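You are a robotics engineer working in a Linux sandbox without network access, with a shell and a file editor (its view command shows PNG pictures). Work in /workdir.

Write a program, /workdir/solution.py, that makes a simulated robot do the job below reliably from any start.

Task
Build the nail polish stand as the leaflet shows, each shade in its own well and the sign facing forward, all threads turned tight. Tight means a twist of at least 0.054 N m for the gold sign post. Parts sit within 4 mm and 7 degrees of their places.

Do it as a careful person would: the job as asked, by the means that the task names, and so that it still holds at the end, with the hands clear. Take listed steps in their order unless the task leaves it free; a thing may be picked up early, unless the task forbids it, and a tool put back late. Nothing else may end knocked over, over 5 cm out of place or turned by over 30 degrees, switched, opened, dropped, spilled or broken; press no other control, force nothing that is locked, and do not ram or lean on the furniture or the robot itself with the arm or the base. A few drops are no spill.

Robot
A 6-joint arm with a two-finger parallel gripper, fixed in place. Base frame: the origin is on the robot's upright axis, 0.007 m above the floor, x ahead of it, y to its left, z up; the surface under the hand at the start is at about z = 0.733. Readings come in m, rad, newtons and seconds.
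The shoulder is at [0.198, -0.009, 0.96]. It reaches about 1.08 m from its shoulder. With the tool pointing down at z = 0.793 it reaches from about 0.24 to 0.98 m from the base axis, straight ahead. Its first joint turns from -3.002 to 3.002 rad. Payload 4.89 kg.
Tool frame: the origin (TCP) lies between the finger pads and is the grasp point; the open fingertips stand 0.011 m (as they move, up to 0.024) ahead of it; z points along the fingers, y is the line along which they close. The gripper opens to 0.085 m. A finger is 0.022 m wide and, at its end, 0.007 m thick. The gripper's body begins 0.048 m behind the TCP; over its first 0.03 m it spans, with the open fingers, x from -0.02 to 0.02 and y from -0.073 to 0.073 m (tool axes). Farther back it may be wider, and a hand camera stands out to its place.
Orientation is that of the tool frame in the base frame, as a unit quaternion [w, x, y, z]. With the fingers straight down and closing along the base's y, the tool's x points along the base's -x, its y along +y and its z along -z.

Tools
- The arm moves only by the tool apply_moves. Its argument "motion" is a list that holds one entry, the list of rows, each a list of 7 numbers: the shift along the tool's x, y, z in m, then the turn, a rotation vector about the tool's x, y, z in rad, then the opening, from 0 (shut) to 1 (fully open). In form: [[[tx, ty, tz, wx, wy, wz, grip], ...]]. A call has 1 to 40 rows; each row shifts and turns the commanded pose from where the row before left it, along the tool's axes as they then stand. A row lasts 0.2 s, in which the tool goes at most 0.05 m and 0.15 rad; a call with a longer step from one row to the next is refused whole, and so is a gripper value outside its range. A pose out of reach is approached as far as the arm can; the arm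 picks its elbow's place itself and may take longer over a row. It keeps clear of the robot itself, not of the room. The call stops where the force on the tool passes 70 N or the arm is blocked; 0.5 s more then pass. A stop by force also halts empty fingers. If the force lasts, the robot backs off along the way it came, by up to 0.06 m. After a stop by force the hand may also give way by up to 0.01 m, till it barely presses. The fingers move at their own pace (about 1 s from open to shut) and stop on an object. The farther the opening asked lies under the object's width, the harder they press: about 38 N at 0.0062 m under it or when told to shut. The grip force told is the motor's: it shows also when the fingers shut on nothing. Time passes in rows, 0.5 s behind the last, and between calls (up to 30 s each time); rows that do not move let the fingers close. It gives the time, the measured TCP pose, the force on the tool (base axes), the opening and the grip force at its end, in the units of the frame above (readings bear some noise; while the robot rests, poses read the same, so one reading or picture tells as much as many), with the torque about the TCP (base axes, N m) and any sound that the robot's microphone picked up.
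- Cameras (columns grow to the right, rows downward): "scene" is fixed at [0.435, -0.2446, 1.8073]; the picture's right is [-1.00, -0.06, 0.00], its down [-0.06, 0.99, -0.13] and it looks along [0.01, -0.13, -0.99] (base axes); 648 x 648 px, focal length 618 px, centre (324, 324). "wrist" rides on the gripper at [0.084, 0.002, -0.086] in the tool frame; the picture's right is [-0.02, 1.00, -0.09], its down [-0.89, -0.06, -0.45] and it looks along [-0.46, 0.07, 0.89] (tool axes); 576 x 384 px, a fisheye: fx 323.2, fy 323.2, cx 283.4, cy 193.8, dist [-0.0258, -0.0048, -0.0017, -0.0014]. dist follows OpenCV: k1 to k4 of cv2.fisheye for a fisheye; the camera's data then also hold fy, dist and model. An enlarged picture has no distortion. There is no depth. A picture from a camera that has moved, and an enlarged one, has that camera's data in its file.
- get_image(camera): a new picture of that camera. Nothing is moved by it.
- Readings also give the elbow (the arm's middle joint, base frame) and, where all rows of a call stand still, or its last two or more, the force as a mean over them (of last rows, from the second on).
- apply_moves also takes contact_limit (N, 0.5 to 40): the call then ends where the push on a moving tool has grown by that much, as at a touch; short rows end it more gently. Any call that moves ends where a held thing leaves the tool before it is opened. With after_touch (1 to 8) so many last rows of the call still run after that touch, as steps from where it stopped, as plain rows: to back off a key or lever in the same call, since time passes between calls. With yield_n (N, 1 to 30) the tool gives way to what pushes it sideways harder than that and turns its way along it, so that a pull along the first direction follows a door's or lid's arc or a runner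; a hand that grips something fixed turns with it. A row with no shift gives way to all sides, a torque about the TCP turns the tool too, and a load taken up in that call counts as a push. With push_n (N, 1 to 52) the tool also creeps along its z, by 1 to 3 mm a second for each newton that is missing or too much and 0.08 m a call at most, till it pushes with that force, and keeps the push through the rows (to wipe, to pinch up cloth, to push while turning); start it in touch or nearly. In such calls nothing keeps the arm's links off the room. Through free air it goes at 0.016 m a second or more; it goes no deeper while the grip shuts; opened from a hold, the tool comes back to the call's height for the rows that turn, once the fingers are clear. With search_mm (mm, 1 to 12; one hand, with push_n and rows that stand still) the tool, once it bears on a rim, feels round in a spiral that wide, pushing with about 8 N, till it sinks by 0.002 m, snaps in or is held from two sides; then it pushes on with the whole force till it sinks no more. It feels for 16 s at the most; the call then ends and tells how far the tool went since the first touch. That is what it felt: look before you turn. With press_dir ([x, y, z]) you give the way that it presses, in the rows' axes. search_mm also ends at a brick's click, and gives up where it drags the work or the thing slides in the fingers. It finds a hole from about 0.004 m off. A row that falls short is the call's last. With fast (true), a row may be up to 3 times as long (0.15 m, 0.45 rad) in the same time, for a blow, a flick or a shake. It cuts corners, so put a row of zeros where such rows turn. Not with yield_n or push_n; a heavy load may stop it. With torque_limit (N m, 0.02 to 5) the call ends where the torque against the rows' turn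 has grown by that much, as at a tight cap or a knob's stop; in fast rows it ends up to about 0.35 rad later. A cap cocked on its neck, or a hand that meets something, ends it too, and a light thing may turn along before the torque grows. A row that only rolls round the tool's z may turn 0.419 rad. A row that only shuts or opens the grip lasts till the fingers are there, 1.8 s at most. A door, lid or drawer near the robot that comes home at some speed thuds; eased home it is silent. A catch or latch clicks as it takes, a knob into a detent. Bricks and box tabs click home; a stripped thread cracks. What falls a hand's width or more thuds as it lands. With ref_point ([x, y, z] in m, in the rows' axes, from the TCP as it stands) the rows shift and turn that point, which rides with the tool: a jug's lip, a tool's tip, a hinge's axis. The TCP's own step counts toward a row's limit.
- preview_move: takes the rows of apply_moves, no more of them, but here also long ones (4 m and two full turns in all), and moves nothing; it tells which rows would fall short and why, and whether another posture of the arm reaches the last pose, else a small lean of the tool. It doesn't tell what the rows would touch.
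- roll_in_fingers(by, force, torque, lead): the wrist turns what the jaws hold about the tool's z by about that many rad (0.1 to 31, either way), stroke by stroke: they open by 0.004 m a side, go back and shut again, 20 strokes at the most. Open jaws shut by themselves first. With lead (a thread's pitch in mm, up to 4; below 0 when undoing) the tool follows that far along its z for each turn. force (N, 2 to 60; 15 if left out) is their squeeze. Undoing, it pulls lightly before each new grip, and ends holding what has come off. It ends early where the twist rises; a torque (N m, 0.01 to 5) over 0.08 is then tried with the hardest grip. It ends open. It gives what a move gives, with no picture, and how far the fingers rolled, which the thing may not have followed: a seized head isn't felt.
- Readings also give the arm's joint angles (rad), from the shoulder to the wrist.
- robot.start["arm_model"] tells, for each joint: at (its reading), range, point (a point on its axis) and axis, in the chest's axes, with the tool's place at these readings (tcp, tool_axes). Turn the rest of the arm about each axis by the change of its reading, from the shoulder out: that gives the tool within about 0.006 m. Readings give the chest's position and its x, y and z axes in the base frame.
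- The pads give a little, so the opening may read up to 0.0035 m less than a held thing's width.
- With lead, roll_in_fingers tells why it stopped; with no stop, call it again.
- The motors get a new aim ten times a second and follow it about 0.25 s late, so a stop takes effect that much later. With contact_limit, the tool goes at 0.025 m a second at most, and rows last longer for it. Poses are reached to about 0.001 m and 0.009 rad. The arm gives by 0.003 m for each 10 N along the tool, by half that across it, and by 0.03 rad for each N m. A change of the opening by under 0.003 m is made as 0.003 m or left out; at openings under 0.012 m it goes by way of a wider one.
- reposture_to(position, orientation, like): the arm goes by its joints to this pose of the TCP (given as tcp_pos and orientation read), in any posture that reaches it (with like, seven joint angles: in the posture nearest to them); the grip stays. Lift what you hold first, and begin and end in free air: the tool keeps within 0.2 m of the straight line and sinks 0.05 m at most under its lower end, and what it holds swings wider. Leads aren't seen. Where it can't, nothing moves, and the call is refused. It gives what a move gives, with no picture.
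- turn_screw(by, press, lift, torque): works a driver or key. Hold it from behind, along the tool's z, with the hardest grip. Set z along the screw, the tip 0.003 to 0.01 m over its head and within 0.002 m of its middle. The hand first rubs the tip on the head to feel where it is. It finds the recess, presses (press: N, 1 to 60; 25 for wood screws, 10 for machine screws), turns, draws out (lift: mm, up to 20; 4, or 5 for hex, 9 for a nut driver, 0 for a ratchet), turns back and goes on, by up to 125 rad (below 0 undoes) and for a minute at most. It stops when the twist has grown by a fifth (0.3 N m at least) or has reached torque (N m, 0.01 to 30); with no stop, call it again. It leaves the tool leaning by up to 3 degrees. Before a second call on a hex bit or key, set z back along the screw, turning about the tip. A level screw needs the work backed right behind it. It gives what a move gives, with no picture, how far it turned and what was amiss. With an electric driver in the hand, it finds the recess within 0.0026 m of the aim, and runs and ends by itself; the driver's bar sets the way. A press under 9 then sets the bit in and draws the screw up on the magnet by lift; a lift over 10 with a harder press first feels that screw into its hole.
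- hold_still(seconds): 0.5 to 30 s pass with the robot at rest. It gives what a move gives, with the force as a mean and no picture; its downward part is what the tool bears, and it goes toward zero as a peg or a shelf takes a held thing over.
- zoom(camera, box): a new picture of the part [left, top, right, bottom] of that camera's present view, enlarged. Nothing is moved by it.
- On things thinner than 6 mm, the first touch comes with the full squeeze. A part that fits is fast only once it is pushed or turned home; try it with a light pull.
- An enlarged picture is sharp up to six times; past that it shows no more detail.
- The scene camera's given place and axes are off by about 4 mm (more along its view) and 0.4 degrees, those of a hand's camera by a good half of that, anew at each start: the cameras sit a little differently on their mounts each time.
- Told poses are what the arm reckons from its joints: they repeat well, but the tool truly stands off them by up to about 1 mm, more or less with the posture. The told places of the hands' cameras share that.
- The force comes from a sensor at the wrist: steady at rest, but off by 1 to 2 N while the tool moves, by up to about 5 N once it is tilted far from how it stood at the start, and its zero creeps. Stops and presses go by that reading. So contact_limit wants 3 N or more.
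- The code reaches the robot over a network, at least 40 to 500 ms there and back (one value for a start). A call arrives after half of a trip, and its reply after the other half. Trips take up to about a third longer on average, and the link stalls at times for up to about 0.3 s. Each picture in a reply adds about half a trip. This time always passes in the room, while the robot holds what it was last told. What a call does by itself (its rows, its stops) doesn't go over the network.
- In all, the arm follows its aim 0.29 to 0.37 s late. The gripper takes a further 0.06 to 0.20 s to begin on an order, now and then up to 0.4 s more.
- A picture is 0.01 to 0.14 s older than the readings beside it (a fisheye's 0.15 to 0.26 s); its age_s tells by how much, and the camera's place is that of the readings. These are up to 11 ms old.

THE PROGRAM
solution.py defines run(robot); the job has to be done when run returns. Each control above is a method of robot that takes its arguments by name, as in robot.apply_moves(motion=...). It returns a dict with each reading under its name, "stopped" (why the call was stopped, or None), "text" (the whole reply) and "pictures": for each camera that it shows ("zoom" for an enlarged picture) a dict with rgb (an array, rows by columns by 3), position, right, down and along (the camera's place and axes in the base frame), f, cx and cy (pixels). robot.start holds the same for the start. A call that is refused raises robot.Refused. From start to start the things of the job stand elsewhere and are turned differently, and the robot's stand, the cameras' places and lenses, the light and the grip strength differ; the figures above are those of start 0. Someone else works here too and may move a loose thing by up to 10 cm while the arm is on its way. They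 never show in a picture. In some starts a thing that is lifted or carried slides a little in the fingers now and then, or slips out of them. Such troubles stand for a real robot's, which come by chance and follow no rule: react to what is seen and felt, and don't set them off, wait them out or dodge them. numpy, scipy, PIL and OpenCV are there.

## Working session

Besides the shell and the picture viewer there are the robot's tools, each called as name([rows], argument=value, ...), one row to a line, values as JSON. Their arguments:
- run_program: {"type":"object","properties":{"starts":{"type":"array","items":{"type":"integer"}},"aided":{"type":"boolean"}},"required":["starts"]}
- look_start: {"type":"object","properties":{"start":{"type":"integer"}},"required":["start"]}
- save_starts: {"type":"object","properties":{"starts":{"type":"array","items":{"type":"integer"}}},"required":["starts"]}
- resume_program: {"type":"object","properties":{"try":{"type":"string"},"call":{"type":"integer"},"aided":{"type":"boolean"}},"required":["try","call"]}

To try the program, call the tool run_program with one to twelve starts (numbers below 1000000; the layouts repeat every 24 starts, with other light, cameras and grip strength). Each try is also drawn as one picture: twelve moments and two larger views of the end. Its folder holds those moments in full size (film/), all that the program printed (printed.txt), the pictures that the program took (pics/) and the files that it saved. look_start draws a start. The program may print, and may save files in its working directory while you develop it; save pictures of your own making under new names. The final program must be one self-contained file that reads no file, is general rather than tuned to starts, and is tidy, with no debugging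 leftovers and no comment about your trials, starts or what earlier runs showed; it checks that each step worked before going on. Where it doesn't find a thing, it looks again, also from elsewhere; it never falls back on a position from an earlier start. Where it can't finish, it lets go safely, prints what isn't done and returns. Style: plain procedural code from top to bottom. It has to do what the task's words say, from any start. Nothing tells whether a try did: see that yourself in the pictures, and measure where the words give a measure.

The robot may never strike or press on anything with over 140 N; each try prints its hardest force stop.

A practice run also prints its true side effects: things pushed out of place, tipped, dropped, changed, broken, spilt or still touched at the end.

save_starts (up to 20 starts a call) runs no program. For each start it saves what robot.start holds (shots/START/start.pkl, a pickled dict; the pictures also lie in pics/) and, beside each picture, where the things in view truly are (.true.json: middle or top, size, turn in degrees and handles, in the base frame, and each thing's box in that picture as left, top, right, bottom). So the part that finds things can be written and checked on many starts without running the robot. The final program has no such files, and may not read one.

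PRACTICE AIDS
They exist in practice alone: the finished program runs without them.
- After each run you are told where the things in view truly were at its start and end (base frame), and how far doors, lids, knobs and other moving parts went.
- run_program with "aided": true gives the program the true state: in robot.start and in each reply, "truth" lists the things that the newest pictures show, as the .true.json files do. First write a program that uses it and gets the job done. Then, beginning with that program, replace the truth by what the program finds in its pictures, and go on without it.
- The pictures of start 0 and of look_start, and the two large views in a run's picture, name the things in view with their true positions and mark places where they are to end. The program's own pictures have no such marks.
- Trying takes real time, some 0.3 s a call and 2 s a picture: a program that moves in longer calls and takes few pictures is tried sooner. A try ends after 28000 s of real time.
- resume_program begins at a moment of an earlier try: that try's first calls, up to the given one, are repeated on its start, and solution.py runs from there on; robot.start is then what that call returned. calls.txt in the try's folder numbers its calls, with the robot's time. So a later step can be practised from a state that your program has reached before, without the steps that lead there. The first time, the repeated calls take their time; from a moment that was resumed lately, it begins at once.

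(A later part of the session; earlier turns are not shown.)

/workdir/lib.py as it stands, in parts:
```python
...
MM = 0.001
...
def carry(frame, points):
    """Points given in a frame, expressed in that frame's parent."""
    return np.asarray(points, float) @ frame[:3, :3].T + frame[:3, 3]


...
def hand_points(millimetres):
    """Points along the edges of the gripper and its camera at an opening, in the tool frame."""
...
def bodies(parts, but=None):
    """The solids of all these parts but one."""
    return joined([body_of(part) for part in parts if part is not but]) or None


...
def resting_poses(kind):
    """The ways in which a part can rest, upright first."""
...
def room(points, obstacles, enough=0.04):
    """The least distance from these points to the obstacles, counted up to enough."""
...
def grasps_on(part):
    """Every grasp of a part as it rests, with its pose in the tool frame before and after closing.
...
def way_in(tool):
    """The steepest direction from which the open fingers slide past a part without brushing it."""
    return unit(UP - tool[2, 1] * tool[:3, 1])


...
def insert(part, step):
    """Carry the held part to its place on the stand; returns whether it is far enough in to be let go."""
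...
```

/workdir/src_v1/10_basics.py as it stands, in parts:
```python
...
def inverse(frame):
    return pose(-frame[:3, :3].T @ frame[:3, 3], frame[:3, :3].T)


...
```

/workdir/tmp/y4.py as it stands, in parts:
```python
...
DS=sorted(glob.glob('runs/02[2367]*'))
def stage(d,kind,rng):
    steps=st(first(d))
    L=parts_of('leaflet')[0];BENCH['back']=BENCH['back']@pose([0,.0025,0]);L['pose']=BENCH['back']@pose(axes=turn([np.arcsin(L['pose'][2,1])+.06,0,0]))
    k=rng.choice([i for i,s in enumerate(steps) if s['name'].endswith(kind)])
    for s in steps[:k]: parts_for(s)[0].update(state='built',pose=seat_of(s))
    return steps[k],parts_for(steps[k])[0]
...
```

```bash
cd /workdir && cat src/10_basics.py src/20_motion.py src/65_travel.py
```

```text
"""Build the nail polish stand shown on the leaflet.

The hand camera is calibrated on the base plate, every part is found by fitting
its shape to pictures, and each one is then picked, measured in the fingers,
fitted by touch and checked. Poses are 4 x 4 matrices in the robot's base frame.
"""
from functools import lru_cache
from itertools import product

import cv2
import numpy as np
from numpy.linalg import inv as inverse
from scipy import ndimage
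from scipy.linalg import eigvalsh
from scipy.optimize import linear_sum_assignment
from scipy.spatial.transform import Rotation

MM = 0.001
UP = np.array([0.0, 0.0, 1.0])
JAW = 0.085
SURFACE = 0.733
STRETCH = 0.99
TIGHT = 0.054

# What the program knows of the robot and of the bench; filled in by run().
ARM = {}
BENCH = {}


# ------------------------------------------------------------------ geometry

def turn(vector):
    return Rotation.from_rotvec(vector).as_matrix()


def turn_vector(matrix):
    return Rotation.from_matrix(matrix).as_rotvec()


def pose(position=(0, 0, 0), axes=np.eye(3)):
    result = np.eye(4)
    result[:3, :3] = axes
    result[:3, 3] = position
    return result


def level_pose(position, yaw):
    return pose(position, turn(UP * yaw))


def carry(frame, points):
    """Points given in a frame, expressed in that frame's parent."""
    return np.asarray(points, float) @ frame[:3, :3].T + frame[:3, 3]


def shifted(frame, shift):
    return pose(frame[:3, 3] + shift, frame[:3, :3])


def unit(vectors):
    vectors = np.asarray(vectors, float)
    return vectors / (np.linalg.norm(vectors, axis=-1, keepdims=True) + 1e-12)


def length(vector):
    return float(np.linalg.norm(vector))


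def heading(vector):
    return float(np.arctan2(vector[1], vector[0]))


def wrap(angle):
    return (angle + np.pi) % (2 * np.pi) - np.pi


def swing(start, end):
    """Rotation vector of the shortest turn from one direction to another."""
    axis = np.cross(start, end)
    return unit(axis) * np.arctan2(length(axis), np.dot(start, end))


def hand_axes(yaw, pitch=0.0):
    """Fingers down and the camera looking toward yaw; pitch lowers its gaze."""
    return turn(UP * yaw) @ np.diag([-1.0, 1.0, -1.0]) @ turn([0, pitch, 0])


# -------------------------------------------------------------------- motion

def note(reply):
    """Keep the newest readings."""
    w, x, y, z = reply["orientation"]
    ARM["reply"] = reply
    ARM["tool"] = pose(reply["tcp_pos"], Rotation.from_quat([x, y, z, w]).as_matrix())
    ARM["width"] = reply["grip_width"]
    return reply


def wake(robot):
    """Take the arm's dimensions and first readings."""
    model = robot.start["arm_model"]
    point, across = np.array(model["point"]), np.array(model["axis"][1])
    ARM.update(
        robot=robot,
        root=np.array(robot.start["chest position"]) + point[0],
        upper=length(np.cross(point[3] - point[1], across)),
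        fore=length(np.cross(point[4] - point[3], across)),
        offset=float((point[6] - point[0]) @ across),
        wrist=abs((point[6] - point[5]) @ model["axis"][5]),
        hand=abs((model["tcp"] - point[5]) @ model["axis"][6]),
        fisheye=robot.start["pictures"]["wrist"], lens=np.eye(4), mounts=[], held=None, span=0.0)
    note(robot.start)
    ARM.update(aim=ARM["tool"], trust=0, grip=min(1.0, ARM["width"] / JAW))
    learn_mount(ARM["fisheye"])


def posture(tool):
    """First and last joint angle, stretch of the arm and its joints' places for a tool pose."""
    along = tool[:3, 2]
    wrist = tool[:3, 3] - ARM["hand"] * along
    radius = length((wrist - ARM["root"])[:2])
    waist = heading(wrist - ARM["root"]) - np.arcsin(min(1.0, ARM["offset"] / radius))
    across = np.array([-np.sin(waist), np.cos(waist), 0.0])
    back = unit(np.cross(across, along))
    knuckle = wrist + ARM["wrist"] * back
    chord = knuckle - ARM["offset"] * across - ARM["root"]
    share = 0.5 + (ARM["upper"] ** 2 - ARM["fore"] ** 2) / (2 * chord @ chord)
    bend = np.sqrt(max(0.0, ARM["upper"] ** 2 - share ** 2 * chord @ chord))
    elbow = ARM["root"] + share * chord + bend * np.cross(unit(chord), across)
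    roll = np.arctan2(tool[:3, 0] @ np.cross(along, back), tool[:3, 0] @ back)
    return dict(waist=waist, roll=roll, winding=waist - roll, radius=radius, skew=abs(across @ along),
                stretch=length(chord) / (ARM["upper"] + ARM["fore"]),
                places=np.array([wrist, knuckle, ARM["root"] + chord, elbow]))


def reachable(tool):
    """Whether the arm can take a pose with room to spare, clear of its own camera mast."""
    joints = posture(tool)
    mast = -1.89 if joints["radius"] > 0.47 else -1.83 if joints["places"][0, 2] < 1.35 else -1.45
    return (0.25 < joints["stretch"] < STRETCH and joints["radius"] > 0.27 and joints["waist"] > mast
            and joints["skew"] < 0.9 and abs(joints["roll"]) < 2.98)


def drawn_in(tool):
    """A pose moved toward the robot as far as the arm's length demands."""
    inward = np.append(unit(ARM["root"][:2] - tool[:2, 3]), 0)
    for _ in range(100):
        if posture(tool)["stretch"] < STRETCH:
            break
        tool = shifted(tool, 2 * MM * inward)
    return tool


def send(path, rest=3, **options):
    """Run the tool along poses, one row each, then let it rest for some rows."""
    rows, last = [], ARM["aim"]
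    for frame in path:
        step = inverse(last) @ frame
        rows.append([*step[:3, 3], *turn_vector(step[:3, :3]), ARM["grip"]])
        last = frame
    rows += [[0, 0, 0, 0, 0, 0, ARM["grip"]]] * rest
    for first in range(0, len(rows), 40):
        batch = np.array(rows[first:first + 40], float).tolist()
        reply = note(ARM["robot"].apply_moves(motion=[batch], **options))
        if reply["stopped"]:
            break
    # The joints move in small steps, so the commanded pose is a running mean of readings.
    miss = inverse(last) @ ARM["tool"]
    astray = length(miss[:3, 3]) > 2.5 * MM or length(turn_vector(miss[:3, :3])) > 0.025
    ARM["trust"] = 1 if reply["stopped"] or astray or "push_n" in options else min(ARM["trust"] + 1, 4)
    ARM["aim"] = last @ pose(miss[:3, 3] / ARM["trust"],
                             turn(turn_vector(miss[:3, :3]) / ARM["trust"]))
    if ARM["held"]:
        ARM["held"]["pose"] = ARM["tool"] @ ARM["hold"]
        if not gripping():
            ARM["held"] = None
    return reply


def gripping():
    """Whether the jaws stand at the width of what they were to take."""
    return -3.5 * MM < ARM["width"] - ARM["span"] < 2.5 * MM


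def eased(rows):
    """Fractions of a move that starts and ends gently."""
    count = int(np.ceil(rows))
    if count < 2:
        return np.array([1.0])
    pace = np.array([0.35, 0.7] + [1.0] * (count - 2) + [0.7, 0.35])
    return np.cumsum(pace) / pace.sum()


def line(start, end, step=0.02, angle=0.12):
    shift = end[:3, 3] - start[:3, 3]
    spin = turn_vector(start[:3, :3].T @ end[:3, :3])
    return [pose(start[:3, 3] + share * shift, start[:3, :3] @ turn(share * spin))
            for share in eased(max(length(shift) / step, length(spin) / angle))]


def sweep(start, end, bow):
    """Poses between two far ones on a way bowed aside, turning as the last joint allows."""
    leans, yaws, windings, wrists = [], [], [], []
    for frame in (start, end):
        lean = swing(-UP, frame[:3, 2])
        joints = posture(frame)
        leans.append(lean)
        yaws.append(heading(turn(-lean) @ -frame[:3, 0]))
        windings.append(joints["winding"])
        wrists.append((joints["places"][0] - ARM["root"])[:2])
    winding = windings[1] - windings[0]
    spin = winding + wrap(yaws[1] - yaws[0] - winding)
    nearest = min(length(wrists[0]), length(wrists[1]), 0.36)
    path, aside = [], bow * unit(wrists[1] - wrists[0])[::-1] * [1, -1]
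    for share in eased(max(np.hypot(length(end[:3, 3] - start[:3, 3]), 2.5 * bow) / 0.03,
                           (abs(spin) + length(leans[1] - leans[0])) / 0.14)):
        axes = turn(leans[0] + share * (leans[1] - leans[0])) @ hand_axes(yaws[0] + share * spin)
        wrist = wrists[0] + share * (wrists[1] - wrists[0]) + np.sin(np.pi * share) * aside
        wrist = ARM["root"][:2] + unit(wrist) * max(nearest, length(wrist))
        height = start[2, 3] + share * (end[2, 3] - start[2, 3])
        frame = pose([*(wrist + ARM["hand"] * axes[:2, 2]), height], axes)
        path += line(path[-1] if path else start, drawn_in(frame), 0.045, 0.145)
    return path


def glide(target, step=0.02, rest=3, **options):
    """Move straight to a nearby pose."""
    return send(line(ARM["aim"], target, step), rest, **options)


def set_jaws(width, rest=4):
    ARM["grip"] = float(np.clip(width / JAW, 0, 1))
    return send([], rest)



# ------------------------------------------------------- moving over the bench

def load_points(width=None):
    """Points on the hand and on what it holds, in the tool frame."""
    points = hand_points(round((ARM["width"] if width is None else width) / MM))
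    if not ARM["held"]:
        return points
    return np.concatenate([points, outline_of(dict(ARM["held"], pose=ARM["hold"]))])


def room(points, obstacles, enough=0.04):
    """The least distance from these points to the obstacles, counted up to enough."""
    frames, halves, _ = obstacles
    extents = np.einsum("nij,nj->ni", np.abs(frames[:, :3, :3]), halves) + enough
    low, high = frames[:, :3, 3] - extents, frames[:, :3, 3] + extents
    near = np.all((low < points.max(axis=0)) & (high > points.min(axis=0)), axis=1)
    if not near.any():
        return enough
    points = points[points[:, 2] < high[near, 2].max()]
    return min(enough, distances([column[near] for column in obstacles], points).min())


def arm_room(tool, obstacles):
    """How far the wrist and the forearm stay from the obstacles at a tool pose."""
    places = posture(tool)["places"]
    tubes = np.linspace([carry(tool, [0, 0, -0.2]), *places[:-1]], places, 14).reshape(-1, 3)
    return min(room(places[:3], obstacles, 0.1) - 0.068, room(tubes, obstacles, 0.08) - 0.047)


def skyline():
    """Height of the tallest loose part, wherever it may have been moved."""
    tops = [outline_of(part)[:, 2].max() for part in parts_being("loose") if part is not ARM["held"]]
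    return max(tops + [BENCH["mat"][2, 3] + BENCH["unseen"]])


def above(tool, width=None):
    """A pose raised until the hand and its load are over every loose part."""
    lowest = carry(tool, load_points(width))[:, 2].min()
    return drawn_in(shifted(tool, UP * max(0.03, skyline() + 0.02 - lowest)))


def is_clear(path, points, obstacles):
    """Whether the hand and the arm pass everything along a path; its slow ends may be tighter."""
    for before, after in zip(path, path[1:]):
        for frame in line(before, after, 0.015, 0.07):
            from_end = min(length((frame - end)[:2, 3]) + 0.1 * length((frame - end)[:3, 0])
                           for end in (path[0], path[-1]))
            wanted = min(0.02, 0.008 + 0.08 * from_end)
            if min(room(carry(frame, points), obstacles, wanted), arm_room(frame, obstacles)) < wanted:
                return False
    return True


def fly(target):
    """Go to a pose by the lowest way that clears everything; returns whether it was reached."""
    start, points, obstacles = ARM["aim"], load_points(), bodies(BENCH["parts"], ARM["held"])
    lowest = [carry(frame, points)[:, 2].min() for frame in (start, target)]
    distance = length((target - start)[:2, 3])
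    far = distance > 0.03 or length(turn_vector(start[:3, :3].T @ target[:3, :3])) > 0.3
    levels = (skyline() + 0.02 if far else min(lowest)) + np.arange(0, 0.3, 0.015)
    bows = (0, 0.035, -0.035, 0.07, -0.07) if ARM["held"] and distance > 0.15 else (0,)
    for level, bow in [*product(levels, bows), (levels[-1], 0)]:
        raised = [drawn_in(shifted(frame, UP * max(0, level - low)))
                  for frame, low in zip((start, target), lowest)]
        path = sweep(*raised, bow)
        if (not bow or all(map(reachable, path))) and is_clear(raised[:1] + path, points, obstacles):
            break
    if ARM["held"]: log("  level", round(level - BENCH["mat"][2, 3], 3), bow, len(path))  # dev
    reply = send(line(start, raised[0]) + path + line(raised[1], target), 4)
    if reply["stopped"] or length((ARM["tool"] - target)[:3, 3]) > 0.01: log("  FLY", reply["stopped"], six(inverse(target) @ ARM["tool"]), ARM["tool"][:3, 3])  # dev
    return not reply["stopped"] and length((ARM["tool"] - target)[:3, 3]) < 0.01


def look_at(target, yaw, pitch, distance):
    """Bring the camera to the nearest possible viewpoint; yaw counts from the mat's rear."""
    points, obstacles, floor = load_points(), bodies(BENCH["parts"], ARM["held"]), skyline() + 0.03
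    yaw += heading(BENCH["mat"][:3, 1])
    changes = [(turned, tipped) for turned in np.arange(-3, 3.1, 0.25)
               for tipped in np.arange(-0.8, 0.8, 0.1) if -0.5 < pitch + tipped < 0.45]
    for turned, tipped in sorted(changes, key=lambda change: 0.5 * abs(change[0]) + abs(change[1])):
        for farther in (0, 0.05, 0.1):
            tool = viewpoint(target, yaw + turned, pitch + tipped, distance + farther)
            hand = carry(tool, points)
            if (reachable(tool) and hand[:, 2].min() > floor and room(hand, obstacles) > 0.03
                    and carry(inverse(BENCH["mat"]), hand)[:, 1].max() < 0.36):
                return fly(tool)
    return False


def overviews(stations):
    """Wide pictures of places on the table, given as x, y, yaw and pitch."""
    return [shoot_window(np.array([0, -0.17]), 0.5) for x, y, yaw, pitch in stations
            if look_at(carry(BENCH["mat"], [x, y, 0]), yaw, pitch, 0.42)]


def stations_round(point):
    """Viewpoints from which one place is seen from all sides."""
    x, y, _ = carry(inverse(BENCH["mat"]), point)
    return [(x, y, yaw, pitch) for yaw, pitch in ((-2.2, 0), (-1.1, -0.2), (0, 0.2), (1.1, -0.2), (2.2, 0))]


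def stations_all_over(turned):
    """Viewpoints from which the whole table is seen from several sides."""
    xs = (0.4, 0.2, 0.0, -0.2, -0.38)
    passes = ((-0.13, 0, 0.15), (0.1, 0, -0.2), (-0.08, -1.4, -0.1), (0.12, -1.9, 0), (0.12, 1.9, 0),
              (-0.08, 1.4, -0.1))
    return [(x, y, turned + yaw, pitch) for index, (y, yaw, pitch) in enumerate(passes)
            for x in (xs[::-1] if index % 2 else xs)]


def close_views(part):
    """Pictures of a part from several sides."""
    return [shoot(outline_of(part), 0.02) for yaw in (-1.6, 0, 1.6)
            if look_at(middle_of(part), yaw, -0.05, 0.27)]
```

```bash
cd /workdir && cat src/40_shapes.py && cat tmp/y4.py
```

```text
# -------------------------------------------------------------------- shapes
# The kit's proportions in mm; its true size is measured on the base plate. All
# frames have x to the right, y to the rear and z up, as the part is built in.

KIT = dict(
    mat_x=390.3, mat_y=165.0, mat_shift=-29.7, mat_h=12.7, leaf_x=222.0, leaf_y=170.0, leaf_shift=-102.0,
    plate_x=120.0, plate_y=84.6, plate_h=15.8, slot_x=98.1, slot_y=-10.4, slot_w=3.5, slot_l=50.7, slot_h=11.6,
    stud_x=60.0, stud_y=73.1, stud_r=2.45, stud_h=11.1,
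    post_r=6.95, post_h=156.2, pin_r=3.9, pin_h=177.0,
    side_w=2.85, tongue_l=49.9, tongue_h=12.1, step_l=46.0, step_h=32.0, first_h=23.7,
    tab_l=7.85, tab_h=16.0,
    rail_x=112.0, rail_y=19.9, rail_h=17.6, well_pitch=44.0, well_r=13.45, well_h=13.2, eye_w=3.75, eye_l=8.8,
    body_r=12.5, body_h=31.4, neck_h=39.7, cap_r=7.25, top_r=6.95, top_h=73.0,
    sign_x=94.8, sign_h=54.8, sign_back=-7.3, sign_front=-12.0, socket_r=7.8, socket_h=25.6,
    bore_r=4.4)
ROUND = ("post", "bottle")


def slab_edges(outline, low, high, axes=(0, 1, 2), hole=False):
    """Edge samples (point, tangent, both face normals) of an extruded outline.

    The outline runs anticlockwise; of a hole only the upper rim is kept."""
    outline, rows = np.array(outline, float), []
    for before, start, end in zip(np.roll(outline, 1, 0), outline, np.roll(outline, -1, 0)):
        came, goes = unit(start - before), unit(end - start)
        wall = np.array([goes[1], -goes[0], 0]) * (-1 if hole else 1)
        count = max(3, round(length(end - start) / 3.5))
        for share in (np.arange(count) + 0.5) / count:
            for height, face in [(high, UP)] if hole else [(high, UP), (low, -UP)]:
                rows.append([[*(start + share * (end - start)), height], [*goes, 0], wall, face])
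        if not hole and came[0] * goes[1] - came[1] * goes[0] > 0:
            count = max(3, round((high - low) / 3.5))
            for share in (np.arange(count) + 0.75) / (count + 0.5):
                rows.append([[*start, low + share * (high - low)], UP, wall, [came[1], -came[0], 0]])
    return np.array(rows, float)[:, :, np.argsort(axes)]


def lathe_edges(profile, middle=(0, 0)):
    """Edge samples of a turned shape whose (radius, height) profile runs upward."""
    profile, rows = np.array(profile, float), []
    slopes = unit(np.diff(profile, axis=0))
    normals = slopes[:, ::-1] * [1, -1]

    def spun(pair, angle):
        return [pair[0] * np.cos(angle), pair[0] * np.sin(angle), pair[1]]

    for start, end, slope, normal in zip(profile, profile[1:], slopes, normals):
        count = round(abs(end[1] - start[1]) / 3.5) if normal[0] > 0 else 0
        for share in (np.arange(count) + 0.5) / max(count, 1):
            for angle in np.arange(32) * np.pi / 16:
                rows.append([spun(start + share * (end - start), angle), spun(slope, angle),
                             spun(normal, angle - np.pi / 32), spun(normal, angle + np.pi / 32)])
    for ring, below, above in zip(profile[1:], normals, normals[1:]):
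        for angle in np.linspace(0, 2 * np.pi, max(10, round(2.2 * ring[0])), endpoint=False):
            rows.append([spun(ring, angle), spun([1, 0], angle + np.pi / 2),
                         spun(below, angle), spun(above, angle)])
    rows = np.array(rows)
    rows[:, 0, :2] += middle
    return rows


def oblong(half_x, half_y, x=0.0, y=0.0):
    return np.array([[-1, -1], [1, -1], [1, 1], [-1, 1]]) * [half_x, half_y] + [x, y]


def block(half_x, half_y, low, high, x=0.0, y=0.0):
    """A solid box as middle, half sizes and a flag that it is not round."""
    return [x, y, (low + high) / 2, half_x, half_y, (high - low) / 2, 0]


def drum(radius, low, high, x=0.0, y=0.0):
    return [x, y, (low + high) / 2, radius, radius, (high - low) / 2, 1]


def mat_shape(k):
    """The mat in the frame of the plate on it, with its holders and the table under it."""
    top, table = -k["plate_h"], -k["plate_h"] - k["mat_h"]
    solids = [block(k["mat_x"], k["mat_y"], table, top, 0, k["mat_shift"]), block(900, 600, table - 60, table)]
    solids += [block(46, 3.1, top, top + 8, 224.5, y + edge) for y in (49.5, 104.5) for edge in (-6.9, 6.9)]
    solids += [drum(2.5, top, top + 12, x, y) for x, y in ((-311, 100.5), (-191, 100.5), (349.5, 104.5), (349.5, 49.5))]
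    return [slab_edges(oblong(k["mat_x"], k["mat_y"], 0, k["mat_shift"]), table, top)], solids


def leaflet_shape(k):
    """The propped up leaflet: x along its foot and y up its page, from under its view from above."""
    return ([slab_edges(oblong(k["leaf_x"], k["leaf_y"], k["leaf_shift"], k["leaf_y"]), -2, 0)],
            [block(k["leaf_x"], k["leaf_y"], -80, 0, k["leaf_shift"], k["leaf_y"])])


def plate_shape(k):
    edges = [slab_edges(oblong(k["plate_x"], k["plate_y"]), -k["plate_h"], 0)]
    solids = [block(k["plate_x"], k["plate_y"], -k["plate_h"], 0)]
    radius, height = k["stud_r"], k["stud_h"]
    for end in (-1, 1):
        slot = oblong(k["slot_w"], k["slot_l"], end * k["slot_x"], k["slot_y"])
        stud = (end * k["stud_x"], k["stud_y"])
        edges += [slab_edges(slot, 0, 0, hole=True),
                  lathe_edges([(radius, 0), (radius, height - 0.6), (radius - 0.6, height),
                               (0, height)], stud)]
        solids.append(drum(radius, 0, height, *stud))
    return edges, solids


def post_shape(k):
    profile = [(0, 0), (k["post_r"], 0), (k["post_r"], k["post_h"]), (k["pin_r"], k["post_h"])]
    pin = [(k["pin_r"], k["post_h"]), (k["pin_r"], k["pin_h"] - 3), (k["pin_r"] - 1.5, k["pin_h"]),
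           (0, k["pin_h"])]
    return ([lathe_edges(profile), lathe_edges(pin)],
            [drum(k["post_r"], 0, k["post_h"]), drum(k["pin_r"], k["post_h"], k["pin_h"] - 1)])


def side_shape(k):
    half, foot = k["step_l"] / 2, k["tongue_h"]
    outline = [(-3 * half, foot), (-k["tongue_l"], foot), (-k["tongue_l"], 0), (k["tongue_l"], 0),
               (k["tongue_l"], foot), (3 * half, foot)]
    solids = [block(k["side_w"], k["tongue_l"], 0, foot + 2)]
    for row in (2, 1, 0):
        y, z = (row - 1) * k["step_l"], k["first_h"] + row * k["step_h"]
        outline += [(y + half, z), (y + k["tab_l"], z), (y + k["tab_l"], z + k["tab_h"]),
                    (y - k["tab_l"], z + k["tab_h"]), (y - k["tab_l"], z), (y - half, z)]
        solids += [block(k["side_w"], half, foot, z, 0, y),
                   block(k["side_w"], k["tab_l"], z - 2, z + k["tab_h"], 0, y)]
    return [slab_edges(outline, -k["side_w"], k["side_w"], axes=(1, 2, 0))], solids


def rail_shape(k):
    top, radius = k["rail_h"], k["well_r"]
    edges = [slab_edges(oblong(k["rail_x"], k["rail_y"]), 0, top)]
    edges += [slab_edges(oblong(k["eye_w"], k["eye_l"], end * k["slot_x"]), 0, top, hole=True)
              for end in (-1, 1)]
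    edges += [lathe_edges([(radius + 1, top), (radius, top), (radius, top - 1)],
                          ((column - 1.5) * k["well_pitch"], 0)) for column in range(4)]
    return edges, [block(k["rail_x"], k["rail_y"], 0, top)]


def bottle_shape(k):
    body, shoulder, neck = k["body_r"], k["body_h"], k["neck_h"]
    profile = [(0, 0), (body - 1.5, 0), (body, 1.8), (body, shoulder),
               (body - 1.6, 0.45 * shoulder + 0.55 * neck), (k["cap_r"], neck)]
    cap = [(k["cap_r"], neck), (k["top_r"], k["top_h"] - 1.3), (k["top_r"] - 1.2, k["top_h"]),
           (0, k["top_h"])]
    return ([lathe_edges(profile), lathe_edges(cap)],
            [drum(body, 1, shoulder + 1), drum(k["top_r"] + 0.3, shoulder, k["top_h"] - 0.6)])


def sign_shape(k):
    depth, y = (k["sign_back"] - k["sign_front"]) / 2, (k["sign_back"] + k["sign_front"]) / 2
    edges = [slab_edges(oblong(k["sign_x"], depth, 0, y), 0, k["sign_h"])]
    solids = [block(k["sign_x"], depth, 0, k["sign_h"], 0, y)]
    for x in (-k["stud_x"], k["stud_x"]):
        edges.append(lathe_edges([(0, 0), (k["socket_r"], 0), (k["socket_r"], k["socket_h"]),
                                  (k["bore_r"], k["socket_h"]), (k["bore_r"], 0)], (x, 0)))
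        solids.append(drum(k["socket_r"], 0, k["socket_h"], x))
    return edges, solids


def in_metres(solids, scale=1.0):
    return np.array(solids, float) * ([scale * MM] * 6 + [1])


def build_shapes(scale):
    """Edge samples and solids of every kind of part, at the kit's true size."""
    makers = dict(mat=mat_shape, leaflet=leaflet_shape, plate=plate_shape, post=post_shape,
                  side=side_shape, rail=rail_shape, bottle=bottle_shape, sign=sign_shape)
    BENCH.update(scale=scale, edges={}, solids={})
    for kind, maker in makers.items():
        edges, solids = maker(KIT)
        BENCH["edges"][kind] = np.concatenate(edges) * np.array([scale * MM, 1, 1, 1])[:, None]
        BENCH["solids"][kind] = in_metres(solids, scale)


def size(name):
    return KIT[name] * BENCH["scale"] * MM


def fingertip(width):
    """How far the fingertips stand ahead of the TCP at this opening."""
    return np.sqrt(0.0575 ** 2 - (width / 2 - 0.0057) ** 2) - 0.033


def gripper_solids(width):
    """The gripper as boxes in the tool frame; the pads come first."""
    gap, tip = width / 2 / MM, fingertip(width) / MM
    elbow = 62 + 0.26 * gap
    solids = [block(11, 3.4, tip - 38, tip, 0, hand * (gap + 3.4)) for hand in (-1, 1)]
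    for hand in (-1, 1):
        solids += [block(7.5, 3.2, tip - 38, tip - 6, 0, hand * (gap + 9.8)),
                   block(14, 7, tip - 50, tip - 37, 0, hand * (gap + 8)),
                   block(14, 15, tip - 58, tip - 43, 0, hand * (gap + 17))]
        for share in (0.3, 0.65, 1.0):
            inner, outer = gap + 3 + share * (4 - gap), gap + 32 + share * (elbow - gap - 32)
            low = tip - 58 - 38 * share
            solids.append(block(19.5, (outer - inner) / 2, low - 8 * share, low + 14, 0,
                                hand * (outer + inner) / 2))
    solids += [block(14, 22, -90, -49), block(20, 43, -106, -72), drum(39, -240, -104)]
    return in_metres(solids)


@lru_cache(maxsize=None)
def hand_points(millimetres):
    """Points along the edges of the gripper and its camera at an opening, in the tool frame."""
    x, y, z = ARM["mount"][:3, 3] / MM
    extras = in_metres([block(12, 19, -124, -85, -43), block(20, 22, z - 36, z + 6, x, y),
                        block(18, 8, -130, -106, 55)])
    points = []
    for solid in np.concatenate([gripper_solids(millimetres * MM), extras]):
        spacing = 4 * MM + 0.07 * abs(solid[2])
        ticks = [np.linspace(-1, 1, 2 + int(2 * half / spacing)) for half in solid[3:6]]
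        lattice = np.stack(np.meshgrid(*ticks), axis=-1).reshape(-1, 3)
        lattice = lattice[(np.abs(lattice) == 1).sum(axis=1) > 1]
        if solid[6]:
            lattice[:, :2] = unit(lattice[:, :2])
        points.append(solid[:3] + lattice * solid[3:6])
    return np.concatenate(points)


def placed(solids, frame):
    """Solids as frames, half sizes and round flags in the frame's parent."""
    frames = np.repeat(frame[None], len(solids), axis=0)
    frames[:, :3, 3] = carry(frame, solids[:, :3])
    return frames, solids[:, 3:6], solids[:, 6] > 0


def parts_of(*kinds):
    return [part for part in BENCH["parts"] if part["kind"] in kinds]


def parts_being(*states):
    """The things on the bench that are "fixed", "loose" or "built" into the stand."""
    return [part for part in BENCH["parts"] if part["state"] in states]


def body_of(part):
    return placed(BENCH["solids"][part["kind"]], part["pose"])


def outline_of(part):
    """Points all over a part's edges."""
    edges = BENCH["edges"][part["kind"]]
    return carry(part["pose"], edges[::len(edges) // 400 * 2 + 1, 0])


def middle_of(part):
    points = BENCH["edges"][part["kind"]][:, 0]
    return carry(part["pose"], (points.min(axis=0) + points.max(axis=0)) / 2)


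def joined(tables):
    return tuple(np.concatenate(column) for column in zip(*tables))


def bodies(parts, but=None):
    """The solids of all these parts but one."""
    return joined([body_of(part) for part in parts if part is not but]) or None


def within(body, points):
    """Points in the frame of each solid: an array of solids by points by 3."""
    return (points[None] - body[0][:, None, :3, 3]) @ body[0][:, :3, :3]


def distances(body, points):
    """Signed distance of each point to the nearest solid."""
    local = within(body, points)
    over = np.abs(local) - body[1][:, None]
    over[body[2], :, 0] = np.linalg.norm(local[body[2], :, :2], axis=-1) - body[1][body[2], :1]
    over[body[2], :, 1] = -1.0
    return (np.linalg.norm(np.maximum(over, 0), axis=-1) + np.minimum(over.max(axis=-1), 0)).min(axis=0)


def hidden(body, points, eye, swell):
    """Whether solids, grown by swell, lie between each point and the eye."""
    half = (body[1] + swell)[:, None]
    start = within(body, points)
    ray = within(body, eye[None]) - start + 1e-9
    one, other = (-half - start) / ray, (half - start) / ray
    enter, leave = np.minimum(one, other).max(axis=-1), np.maximum(one, other).min(axis=-1)
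    square = (ray[..., :2] ** 2).sum(axis=-1)
    nearest = -(start[..., :2] * ray[..., :2]).sum(axis=-1) / square
    chord = nearest ** 2 - ((start[..., :2] ** 2).sum(axis=-1) - half[..., 0] ** 2) / square
    chord = np.where(body[2][:, None], np.sqrt(np.maximum(chord, 0)), np.inf)
    enter, leave = np.maximum(enter, nearest - chord), np.minimum(leave, nearest + chord)
    return (np.maximum(enter, 0) < np.minimum(leave, 0.9)).any(axis=0)

# synthetic feasibility of recoveries: y4.py kind restindex n [edge]
import sys;sys.path.insert(0,'/workdir');sys.path.insert(0,'/workdir/tmp')
from y3 import *
DS=sorted(glob.glob('runs/02[2367]*'))
def stage(d,kind,rng):
    steps=st(first(d))
    L=parts_of('leaflet')[0];BENCH['back']=BENCH['back']@pose([0,.0025,0]);L['pose']=BENCH['back']@pose(axes=turn([np.arcsin(L['pose'][2,1])+.06,0,0]))
    k=rng.choice([i for i,s in enumerate(steps) if s['name'].endswith(kind)])
    for s in steps[:k]: parts_for(s)[0].update(state='built',pose=seat_of(s))
    return steps[k],parts_for(steps[k])[0]
def fall(p,seat):
    if abs(nearest_rest(dict(p,pose=seat))[2]@seat[2,:3])>.999: return seat
    R=resting_poses(p['kind']);rest=R[0] if p['kind']=='rail' else R[1] if seat[2,1]>0 else R[3]
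    c=middle_of(dict(p,pose=seat));c[2]=BENCH['mat'][2,3]-size('plate_h') if beyond('plate',carry(inverse(BENCH['mat']),c))>0 else BENCH['mat'][2,3]
    return level_pose(c,heading(seat[:3,0]))@rest
def chain(p,step):
    out=[]
    for a in range(12):
        pl=next_move(p,seat_of(step),a)
        if pl['total']==np.inf: return out+['FAIL']
        out.append('%s%.1f'%(pl['move'][:3],pl['total']))
        if pl['move']=='fit': return out
        p['pose']=shifted(p['pose'],pl['stroke']/2) if pl['move']=='roll' else fall(p,pl['seat'])
    return out+['LOOP']
def scatter(p,step,ri,rng,edge):
    kind=p['kind'];home=middle_of(p);others=[q for q in BENCH['parts'] if q is not p];parts=BENCH['parts'];BENCH['parts']=others
    while True:
        s=max(0,rng.uniform(-.5,1));c=home+s*(seat_of(step)[:3,3]-home)+rng.normal(size=3)*(.09 if kind in ROUND else .04)
        l=carry(inverse(BENCH['mat']),c)
        if l[1]<-.19 or l[1]>.27 or abs(l[0])>.48: continue
        c[2]=ground(c[None])[0];p['pose']=level_pose(c,rng.uniform(0,6.3))@resting_poses(kind)[ri]
        def hit(): return distances(bodies(others),outline_of(p)+UP*.001).min()<0
        if hit() or c[2]>BENCH['mat'][2,3]+.001: continue
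        if edge:
            w=rng.choice([-1,1]);g=c[2]
            for i in range(150):
                p['pose']=p['pose']@pose([w*.001,0,0])
                if hit(): p['pose']=p['pose']@pose([-w*.001,0,0]);break
            else: continue
            if ground(middle_of(p)[None])[0]!=g: continue
        break
    BENCH['parts']=parts
if __name__=='__main__':
    kind,ri,n=sys.argv[1],int(sys.argv[2]),int(sys.argv[3]);bad=0;T=[];C=collections.Counter()
    for i in range(n):
        rng=np.random.default_rng(i);d=DS[i%len(DS)];step,p=stage(d,kind,rng);scatter(p,step,ri,rng,len(sys.argv)>4)
        L=inverse(BENCH['mat'])@p['pose'];m=carry(inverse(BENCH['mat']),middle_of(p));t=time.time();r=length(middle_of(p)[:2]-ARM['root'][:2]);c=chain(p,step);T.append(time.time()-t);C[' '.join(x[:3] for x in c)]+=1
        if c[-1][:3]!='fit': bad+=1;print(i,d[-2:],step['label'],(m*1000).round(),'r %.2f'%r,'z',L[:2,2].round(2),c,flush=True)
    print(kind,ri,'bad',bad,'of',n,'cpu mean %.1f max %.1f'%(np.mean(T),max(T)),dict(C))
```

```bash
cd /workdir && cat src/70_survey.py && grep -n "RECOVER\|STAGE\|shut\|touched\|LAY\|ROLL" runs/029_start30/log.txt | head -40
```

```text
# ---------------------------------------------------------------- taking stock

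STOCK = dict(rail=3, post=2, side=2, bottle=12, sign=1)
TABLE = np.array([[-0.58, -0.33], [0.58, 0.3]])


def find_plate():
    """Find the base plate and calibrate the hand camera on it; returns the views of it."""
    build_shapes(0.965)
    level = SURFACE + size("plate_h") + size("mat_h")
    home = shifted(ARM["aim"], UP * (level + 0.35 - ARM["aim"][2, 3]))
    ARM["grip"] = 1.0
    glide(home)
    rough = [make_view(ARM["robot"].start["pictures"]["scene"])]
    for angle in (0, 0.6, -0.3, 1.2):
        frame = find_mat(rough, level)
        plate = dict(kind="plate", name="base plate", state="built", pose=frame)
        BENCH.update(mat=frame, plate=plate, parts=[plate], unseen=0.2)
        views = [shoot(outline_of(plate), 0.03)
                 for yaw, pitch in ((0, 0.25), (0, -0.3), (1.4, -0.2), (2.3, 0.2), (-1.2, -0.2), (-2.3, 0.2))
                 if look_at(frame[:3, 3], yaw, pitch, 0.36)]
        turned = dict(plate, pose=frame @ level_pose([0, 0, 0], np.pi))
        for part in (plate, turned):
            part["match"] = fit(part, views, [0.05, 0.05, 0.02, 0, 0, 0.2], [0.03, 0.02, 0.012])
        fit_lens([plate], views, [0.012, 0.008, 0.004, 0.002])
        for part in (plate, turned):
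            part["match"] = fit(part, views, [0.01, 0.01, 0.01, 0, 0, 0.05], [0.006, 0.003, 0.002])
        plate.update(max(plate, turned, key=lambda part: part["match"]))
        log("plate", plate["match"], plate["pose"][:3, 3], BENCH["scale"])  # dev
        if plate["match"] > SURE:
            BENCH.update(mat=plate["pose"], parts=[plate, dict(kind="mat", state="fixed", pose=plate["pose"])])
            return views
        pivot = level_pose(ARM["root"], angle) @ pose(-ARM["root"])
        fly(pivot @ home if reachable(pivot @ home) else home)
        rough = [shoot_window(np.array([0, -0.1]), 1.0),
                 make_view(ARM["robot"].get_image(camera="scene")["pictures"]["scene"])]
        ARM["lens"] = np.eye(4)
        build_shapes(0.965)
    raise RuntimeError("the base plate was not found")


def calibrate(views):
    """Refine the camera's mounting and the kit's size on all the parts found so far."""
    fit_lens(parts_being("built", "loose"), views, [0.006, 0.004, 0.003, 0.002])
    BENCH["mat"] = parts_of("mat")[0]["pose"] = BENCH["plate"]["pose"]


def place_leaflet(view, corners):
    """Work out from the corners of its view from above where the leaflet stands.

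    It is taken to be a little steeper than it is, so that the hand keeps well off its upper part."""
    eye, rays = view["pose"][:3, 3], rays_through(view, corners)
    rays /= -rays[:, 2:]
    low = eye + rays[:2] * (eye[2] - table_height() - 0.015)
    high = eye + rays[2:] * length(low[1] - low[0]) / length(rays[2] - rays[3])
    slope = np.arcsin(unit(high.mean(axis=0) - low.mean(axis=0))[2]) + 0.06
    foot = level_pose(low.mean(axis=0), heading(low[1] - low[0] + high[0] - high[1]))
    BENCH["back"] = foot @ pose([0, -0.0075, -0.015])
    BENCH["parts"].append(dict(kind="leaflet", state="fixed", pose=BENCH["back"] @ pose(axes=turn([slope, 0, 0]))))
    log("leaflet", six(inverse(BENCH["mat"]) @ BENCH["back"]), np.degrees(slope))  # dev


def read_leaflet():
    """The shades as the leaflet orders them, row by row from the front left."""
    for x, y in ((0.05, 0.33), (0.2, 0.35), (-0.12, 0.35), (0.05, 0.45), (-0.3, 0.35), (0.35, 0.35)):
        for view in overviews([(x, y, 0, -0.3)]):
            misfit, _, corners = read_key(view)
            if misfit < 0.9:
                tangents = (corners - view["centre"]) / view["f"]
                view = shoot_window(tangents.mean(axis=0), 0.8 * np.ptp(tangents, axis=0).max())
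                misfit, names, corners = read_key(view)
                if misfit < 0.5:
                    place_leaflet(view, corners)
                    log(misfit, names)  # dev
                    return names
    raise RuntimeError("the leaflet could not be read")


def gather(kind, count, views, corners):
    """Parts of a kind in a piece of the table; doubtful ones get a closer look."""
    chosen = spot(kind, count, views, *corners, BENCH["parts"])
    for part in chosen:
        settle(part, views, bodies(BENCH["parts"]), 5)
    log("  spot", kind, count, [round(part["match"], 2) for part in chosen])  # dev
    for part in chosen:
        if part["match"] < SURE and sum(each["match"] > SURE for each in chosen) < count:
            closer = close_views(part)
            views += closer
            settle(part, closer if len(closer) > 1 else views, bodies(BENCH["parts"]), 5)
            log("  closer", round(part["match"], 2), loc(part))  # dev
    return [part for part in best_apart(chosen, BENCH["parts"], count) if part["match"] > 0.53]


def forget(part):
    BENCH["parts"] = [each for each in BENCH["parts"] if each is not part]


def review(views):
    """Refit the loose parts that the views show, and forget those that are gone."""
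    for part in parts_being("loose"):
        shown = [view for view in views if project(view, outline_of(part))[1].mean() > 0.8]
        if len(shown) > 2 and settle(part, shown, bodies(BENCH["parts"], part), 5) < 0.45:
            log("  gone", part["name"], part["match"])  # dev
            forget(part)


def name_bottles(views):
    """Tell the bottles' shades: all against the palette at first, later by their known colours."""
    fresh = [bottle for bottle in parts_of("bottle") if bottle["name"] == "bottle"]
    colours = np.array([colour_of(bottle, views) for bottle in fresh]).reshape(-1, 3)
    if len(fresh) == len(SHADES):
        BENCH["colours"] = {shade + " bottle": colour for shade, colour in zip(name_shades(colours)[0], colours)}
    names = sorted(set(BENCH["colours"]) - {bottle["name"] for bottle in parts_of("bottle")})
    known = np.array([BENCH["colours"][name] for name in names]).reshape(-1, 3)
    for row, column in zip(*linear_sum_assignment((np.log((colours[:, None] + 8) / (known + 8)) ** 2).sum(axis=-1))):
        fresh[row]["name"] = names[column]
        log("  named", names[column], colours[row], known[column])  # dev


def take_stock(views, corners):
    """Find every missing part: in this piece of the table at first, then all over it."""
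    for turned in (0.6, -0.6, None):
        review(views)
        missing = []
        for kind, count in STOCK.items():
            count -= len(parts_of(kind))
            found = gather(kind, count, views, corners) if count else []
            BENCH["parts"] += found
            for part in found: log("  found", kind, round(part["match"], 2), loc(part), middle_of(part), part["pose"][2, :3].round(2))  # dev
            missing += [kind] * (count - len(found))
            if found and kind in ("rail", "sign") and not BENCH["colours"]:
                calibrate(views)
        if not missing:
            for part in parts_being("loose"):
                sunk = ground(middle_of(part)[None])[0] - outline_of(part)[:, 2].min()
                part["pose"] = shifted(part["pose"], UP * sunk * (-2.5 * MM < sunk < 5 * MM))
            name_bottles(views)
            BENCH["unseen"] = 0.05
            return
        if turned:
            views, corners = views + overviews(stations_all_over(turned)), TABLE
    raise RuntimeError("not found: " + ", ".join(missing))


def find_again(part):
    """Take stock anew round a part that is not where it was thought to be."""
    log("FIND AGAIN", part["name"], loc(part))  # dev
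    forget(part)
    BENCH["unseen"] = 0.2
    stations = stations_round(middle_of(part))
    views = overviews(stations)
    fall = outline_of(part)[:, 2].min() - table_height()
    below = [dict(part, pose=shifted(part["pose"], -UP * drop)) for drop in np.arange(0, max(fall, 0) + 0.005, 0.01)]
    for guess in below:
        settle(guess, views, bodies(BENCH["parts"]))
    log("  below", [round(guess["match"], 2) for guess in below])  # dev
    best = max(below, key=lambda guess: guess["match"])
    if best["match"] > 0.7:
        BENCH["parts"].append(best)
    take_stock(views, np.array(stations[0][:2]) + [[-0.25], [0.25]])


def move_stand(frame):
    """Carry the base plate and all that is built on it to a new pose."""
    change = frame @ inverse(BENCH["plate"]["pose"])
    for part in parts_being("built"):
        part["pose"] = change @ part["pose"]


def fit_stand(views, reaches=(0.012, 0.006, 0.003, 0.002), shifts=((0, 0, 0),)):
    """Refit all that is built so far as one shape; returns whether it was found."""
    edges, solids = [], []
    for part in parts_being("built"):
        local = inverse(BENCH["plate"]["pose"]) @ part["pose"]
        edges.append(BENCH["edges"][part["kind"]] @ local[:3, :3].T)
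        edges[-1][:, 0] += local[:3, 3]
        solids.append(BENCH["solids"][part["kind"]].copy())
        solids[-1][:, :3] = carry(local, solids[-1][:, :3])
    BENCH["edges"]["stand"], BENCH["solids"]["stand"] = np.concatenate(edges), np.concatenate(solids)
    stands = [dict(kind="stand", pose=shifted(BENCH["plate"]["pose"], shift)) for shift in shifts]
    for stand in stands:
        stand["match"] = fit(stand, views, [0.03, 0.03, 0.0003, 0, 0, 0.2], reaches,
                             bodies(parts_being("loose", "fixed")))
    stand = max(stands, key=lambda each: each["match"])
    log("  stand", views[0]["n"], round(stand["match"], 2), six(inverse(BENCH["plate"]["pose"]) @ stand["pose"]))  # dev
    if stand["match"] > 0.55:
        move_stand(stand["pose"])
    return stand["match"] > 0.55


def find_stand():
    """Look for the stand from all sides, also where it may have been moved to; returns the views."""
    BENCH["unseen"] = 0.2
    views = overviews(stations_round(BENCH["plate"]["pose"][:3, 3]))
    BENCH["unseen"] = 0.05
    ticks = np.linspace(-0.09, 0.09, 5)
    if not (fit_stand(views) or fit_stand(views, (0.03, 0.03, 0.02, 0.012, 0.006, 0.003),
                                          [(x, y, 0) for x in ticks for y in ticks])):
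        raise RuntimeError("the stand was not found again")
    return views
1:[76 166s] STAGE sign 0.6379428041742348 [-0.   -0.81  0.58] [-7.9 14.1  6.1]
4:[81 186s]   shut 0.0048 0.0045642675135749875 [-1.0, -0.3, -0.2]
14:[101 241s] RECOVER sign 0 [ 3.8 -4.2 18.1] [ 0.   -0.89 -0.46] relocate 3.367504329870269 0.3
18:[106 270s]   shut 0.0 0.015149483662078682 [-2.2, -0.8, -0.3]
23:[118 305s] RECOVER sign 1 [  9.7 -18.4  16.9] [-0.   -0.92 -0.4 ] relocate 6.7226271595153495 0.668963015544708
26:[123 333s]   shut 0.0 0.015149483662078682 [-1.3, -0.6, -0.8]
29:[135 367s] RECOVER sign 2 [ 12.8 -23.3  17. ] [ 0.   -0.91 -0.41] relocate 3.4393380187428475 0.3210960953733414
34:[151 419s] RECOVER sign 3 [ 14.9 -25.8  17.1] [-0.   -0.91 -0.41] relocate 3.5477383145158825 0.42137811865434466
39:[167 471s] RECOVER sign 4 [ 14.2 -32.   17.1] [-0.04 -0.95 -0.31] relocate 3.6184924691724287 0.41677632893767164
44:[184 524s] RECOVER sign 5 [ 17.2 -37.2  10.4] [-0.06 -0.96 -0.27] relocate inf None
46:[184 524s] STAGE white bottle 0.44754108136781057 [0.   0.96 0.27] [ -43.7 -169.2   -4.1]
49:[189 545s]   shut 0.0141 0.01408125083975262 [-0.5, -0.9, -0.3]
57:[209 598s] LAY 0.7258342166416883
60:[214 618s]   shut 0.0141 0.01408125083975262 [-0.4, -0.9, 0.0]
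66:[223 641s] ROLL [-142.5   -5.6   -3.2] 8.427440525593608 [-0.027  -0.0004 -0.    ]
76:[240 695s] RECOVER white bottle 0 [-128.5   -5.5   -3.2] [ 0.  1. -0.] roll 8.338047538053557 None
86:[257 750s] RECOVER white bottle 1 [-142.3   -5.6   -3.2] [ 0.  1. -0.] relocate 3.996105502581031 0.7776891204045371
89:[262 773s]   shut 0.0141 0.01408125083975262 [-1.2, -0.3, 0.4]
95:[272 798s] RECOVER white bottle 2 [-89.6 -39.4   0. ] [0. 0. 1.] fit 0.029451579512022475 0.017604346095031344
97:[272 798s] STAGE post 0.584671770934843 [0.   0.98 0.22] [-42.6 -71.6   6.5]
100:[277 813s]   shut 0.0135 0.013498578391211134 [-1.2, -1.9, -0.5]
106:[287 839s] LAY inf
114:    plan=plan_move(p,frames,1.0,0);log('LAY',plan['total']);c=middle_of(dict(p,pose=plan['seat']));relocate(p,plan);return near(p['kind'],c)
```

```bash
cd /workdir && export OMP_NUM_THREADS=1 OPENBLAS_NUM_THREADS=1 && cat tmp/y3.py | head -30 && cat > tmp/z1.py <<'E'
import sys;sys.path.insert(0,'/workdir');sys.path.insert(0,'/workdir/tmp')
from y4 import *
rng=np.random.default_rng(0);step,p=stage(DS[0],'sign',rng)
for kind in ('sign','rail','side','post','bottle'):
  p=dict(kind=kind)
  for ri,R in enumerate(resting_poses(kind)):
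    p['pose']=R;out=collections.Counter();ex=[]
    for g in grasps_on(p):
        tool=R@inverse(g['take'])
        if tool[2,2]>-.45: continue
        hand=carry(tool,hand_points(round((g['across']+.009)/MM)));b=bodies([p])
        if room(hand,b,.004)<.0007 or hand[:,2].min()<.0007: continue
        v=min(room(hand+way_in(tool)*r,b,.004) for r in np.arange(0,.06,.003))
        a=min(room(hand-tool[:3,2]*r,b,.004) for r in np.arange(0,.03,.003))
        out[(v>0,a>0)]+=1
        if v<=0: ex.append((tool[:3,2].round(2),round(v*1000,1),round(a*1000,1)))
    print(kind,ri,R[2,:3].round(2),dict(out),ex[:4])
E
python3 tmp/z1.py
```

```text
import sys;sys.path.insert(0,'/workdir');sys.path.insert(0,'/workdir/tmp')
from x1 import *
import re
def six(F): return np.r_[(F[:3,3]*1000).round(1),(turn_vector(F[:3,:3])*1000).round(1)]
def first(d):
    ss=sorted(glob.glob(d+'/state_*.pkl'),key=lambda f:int(re.findall(r'state_(\d+)',f)[0]));return ss[0] if ss else None
def vs(d,a,b): return [getview(d,n) for n in sorted(int(os.path.basename(f)[:-4]) for f in glob.glob(d+'/views/*.pkl')) if a<=n<=b]
if __name__=='__main__':
  ims=[]
  for d in sorted(glob.glob('runs/02[2367]*')):
    st(first(d));V=vs(d,0,76)
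    for v in V: v['pose']=v['told']@ARM['lens']
    L=parts_of('leaflet')[0];P=L['pose'].copy()
    m=fit(L,V,[.01]*3+[.05]*3,[.015,.01,.006,.004],None,P)
    print(d,round(BENCH['scale'],3),round(m,2),six(inverse(P)@L['pose']),'slope %.1f'%np.degrees(np.arcsin(L['pose'][2,1])),'roll %.1f'%np.degrees(L['pose'][2,0]),'z %.1f'%(1000*(L['pose'][2,3]-table_height())),six(inverse(BENCH['mat'])@BENCH['back'])[[0,1,5]])
    if d[-2:] in('60','31','33'): ims+=crops(L,V,3,600)
  mont(ims,'tmp/a.png',3,600)
sign 0 [0. 0. 1.] {(np.True_, np.True_): 874} []
sign 1 [0. 1. 0.] {(np.True_, np.True_): 134} []
sign 2 [-0. -1.  0.] {(True, True): 84} []
sign 3 [-0.   -0.89 -0.46] {(True, True): 72, (np.False_, np.True_): 16} [(array([ 0.  ,  0.71, -0.7 ]), np.float64(-1.9), np.float64(1.3)), (array([ 0. ,  0.6, -0.8]), np.float64(-1.8), np.float64(2.4)), (array([ 0.  ,  0.47, -0.88]), np.float64(-1.8), np.float64(3.0)), (array([ 0.  ,  0.34, -0.94]), np.float64(-1.8), np.float64(1.3))]
rail 0 [0. 0. 1.] {(True, True): 182} []
rail 1 [0. 1. 0.] {(True, True): 200} []
rail 2 [ 0.  0. -1.] {(True, True): 182} []
rail 3 [-1.  0.  0.] {(True, True): 50} []
rail 4 [-0. -1.  0.] {(True, True): 200} []
rail 5 [1. 0. 0.] {(True, True): 50} []
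side 0 [0. 0. 1.] {(True, True): 90} []
side 1 [-1.  0.  0.] {(np.True_, np.True_): 80} []
side 2 [1. 0. 0.] {(np.True_, np.True_): 80} []
post 0 [0. 0. 1.] {(True, True): 360} []
post 1 [0. 1. 0.] {(True, True): 130} []
bottle 0 [0. 0. 1.] {(True, True): 360} []
bottle 1 [0. 1. 0.] {(True, True): 106} []
```

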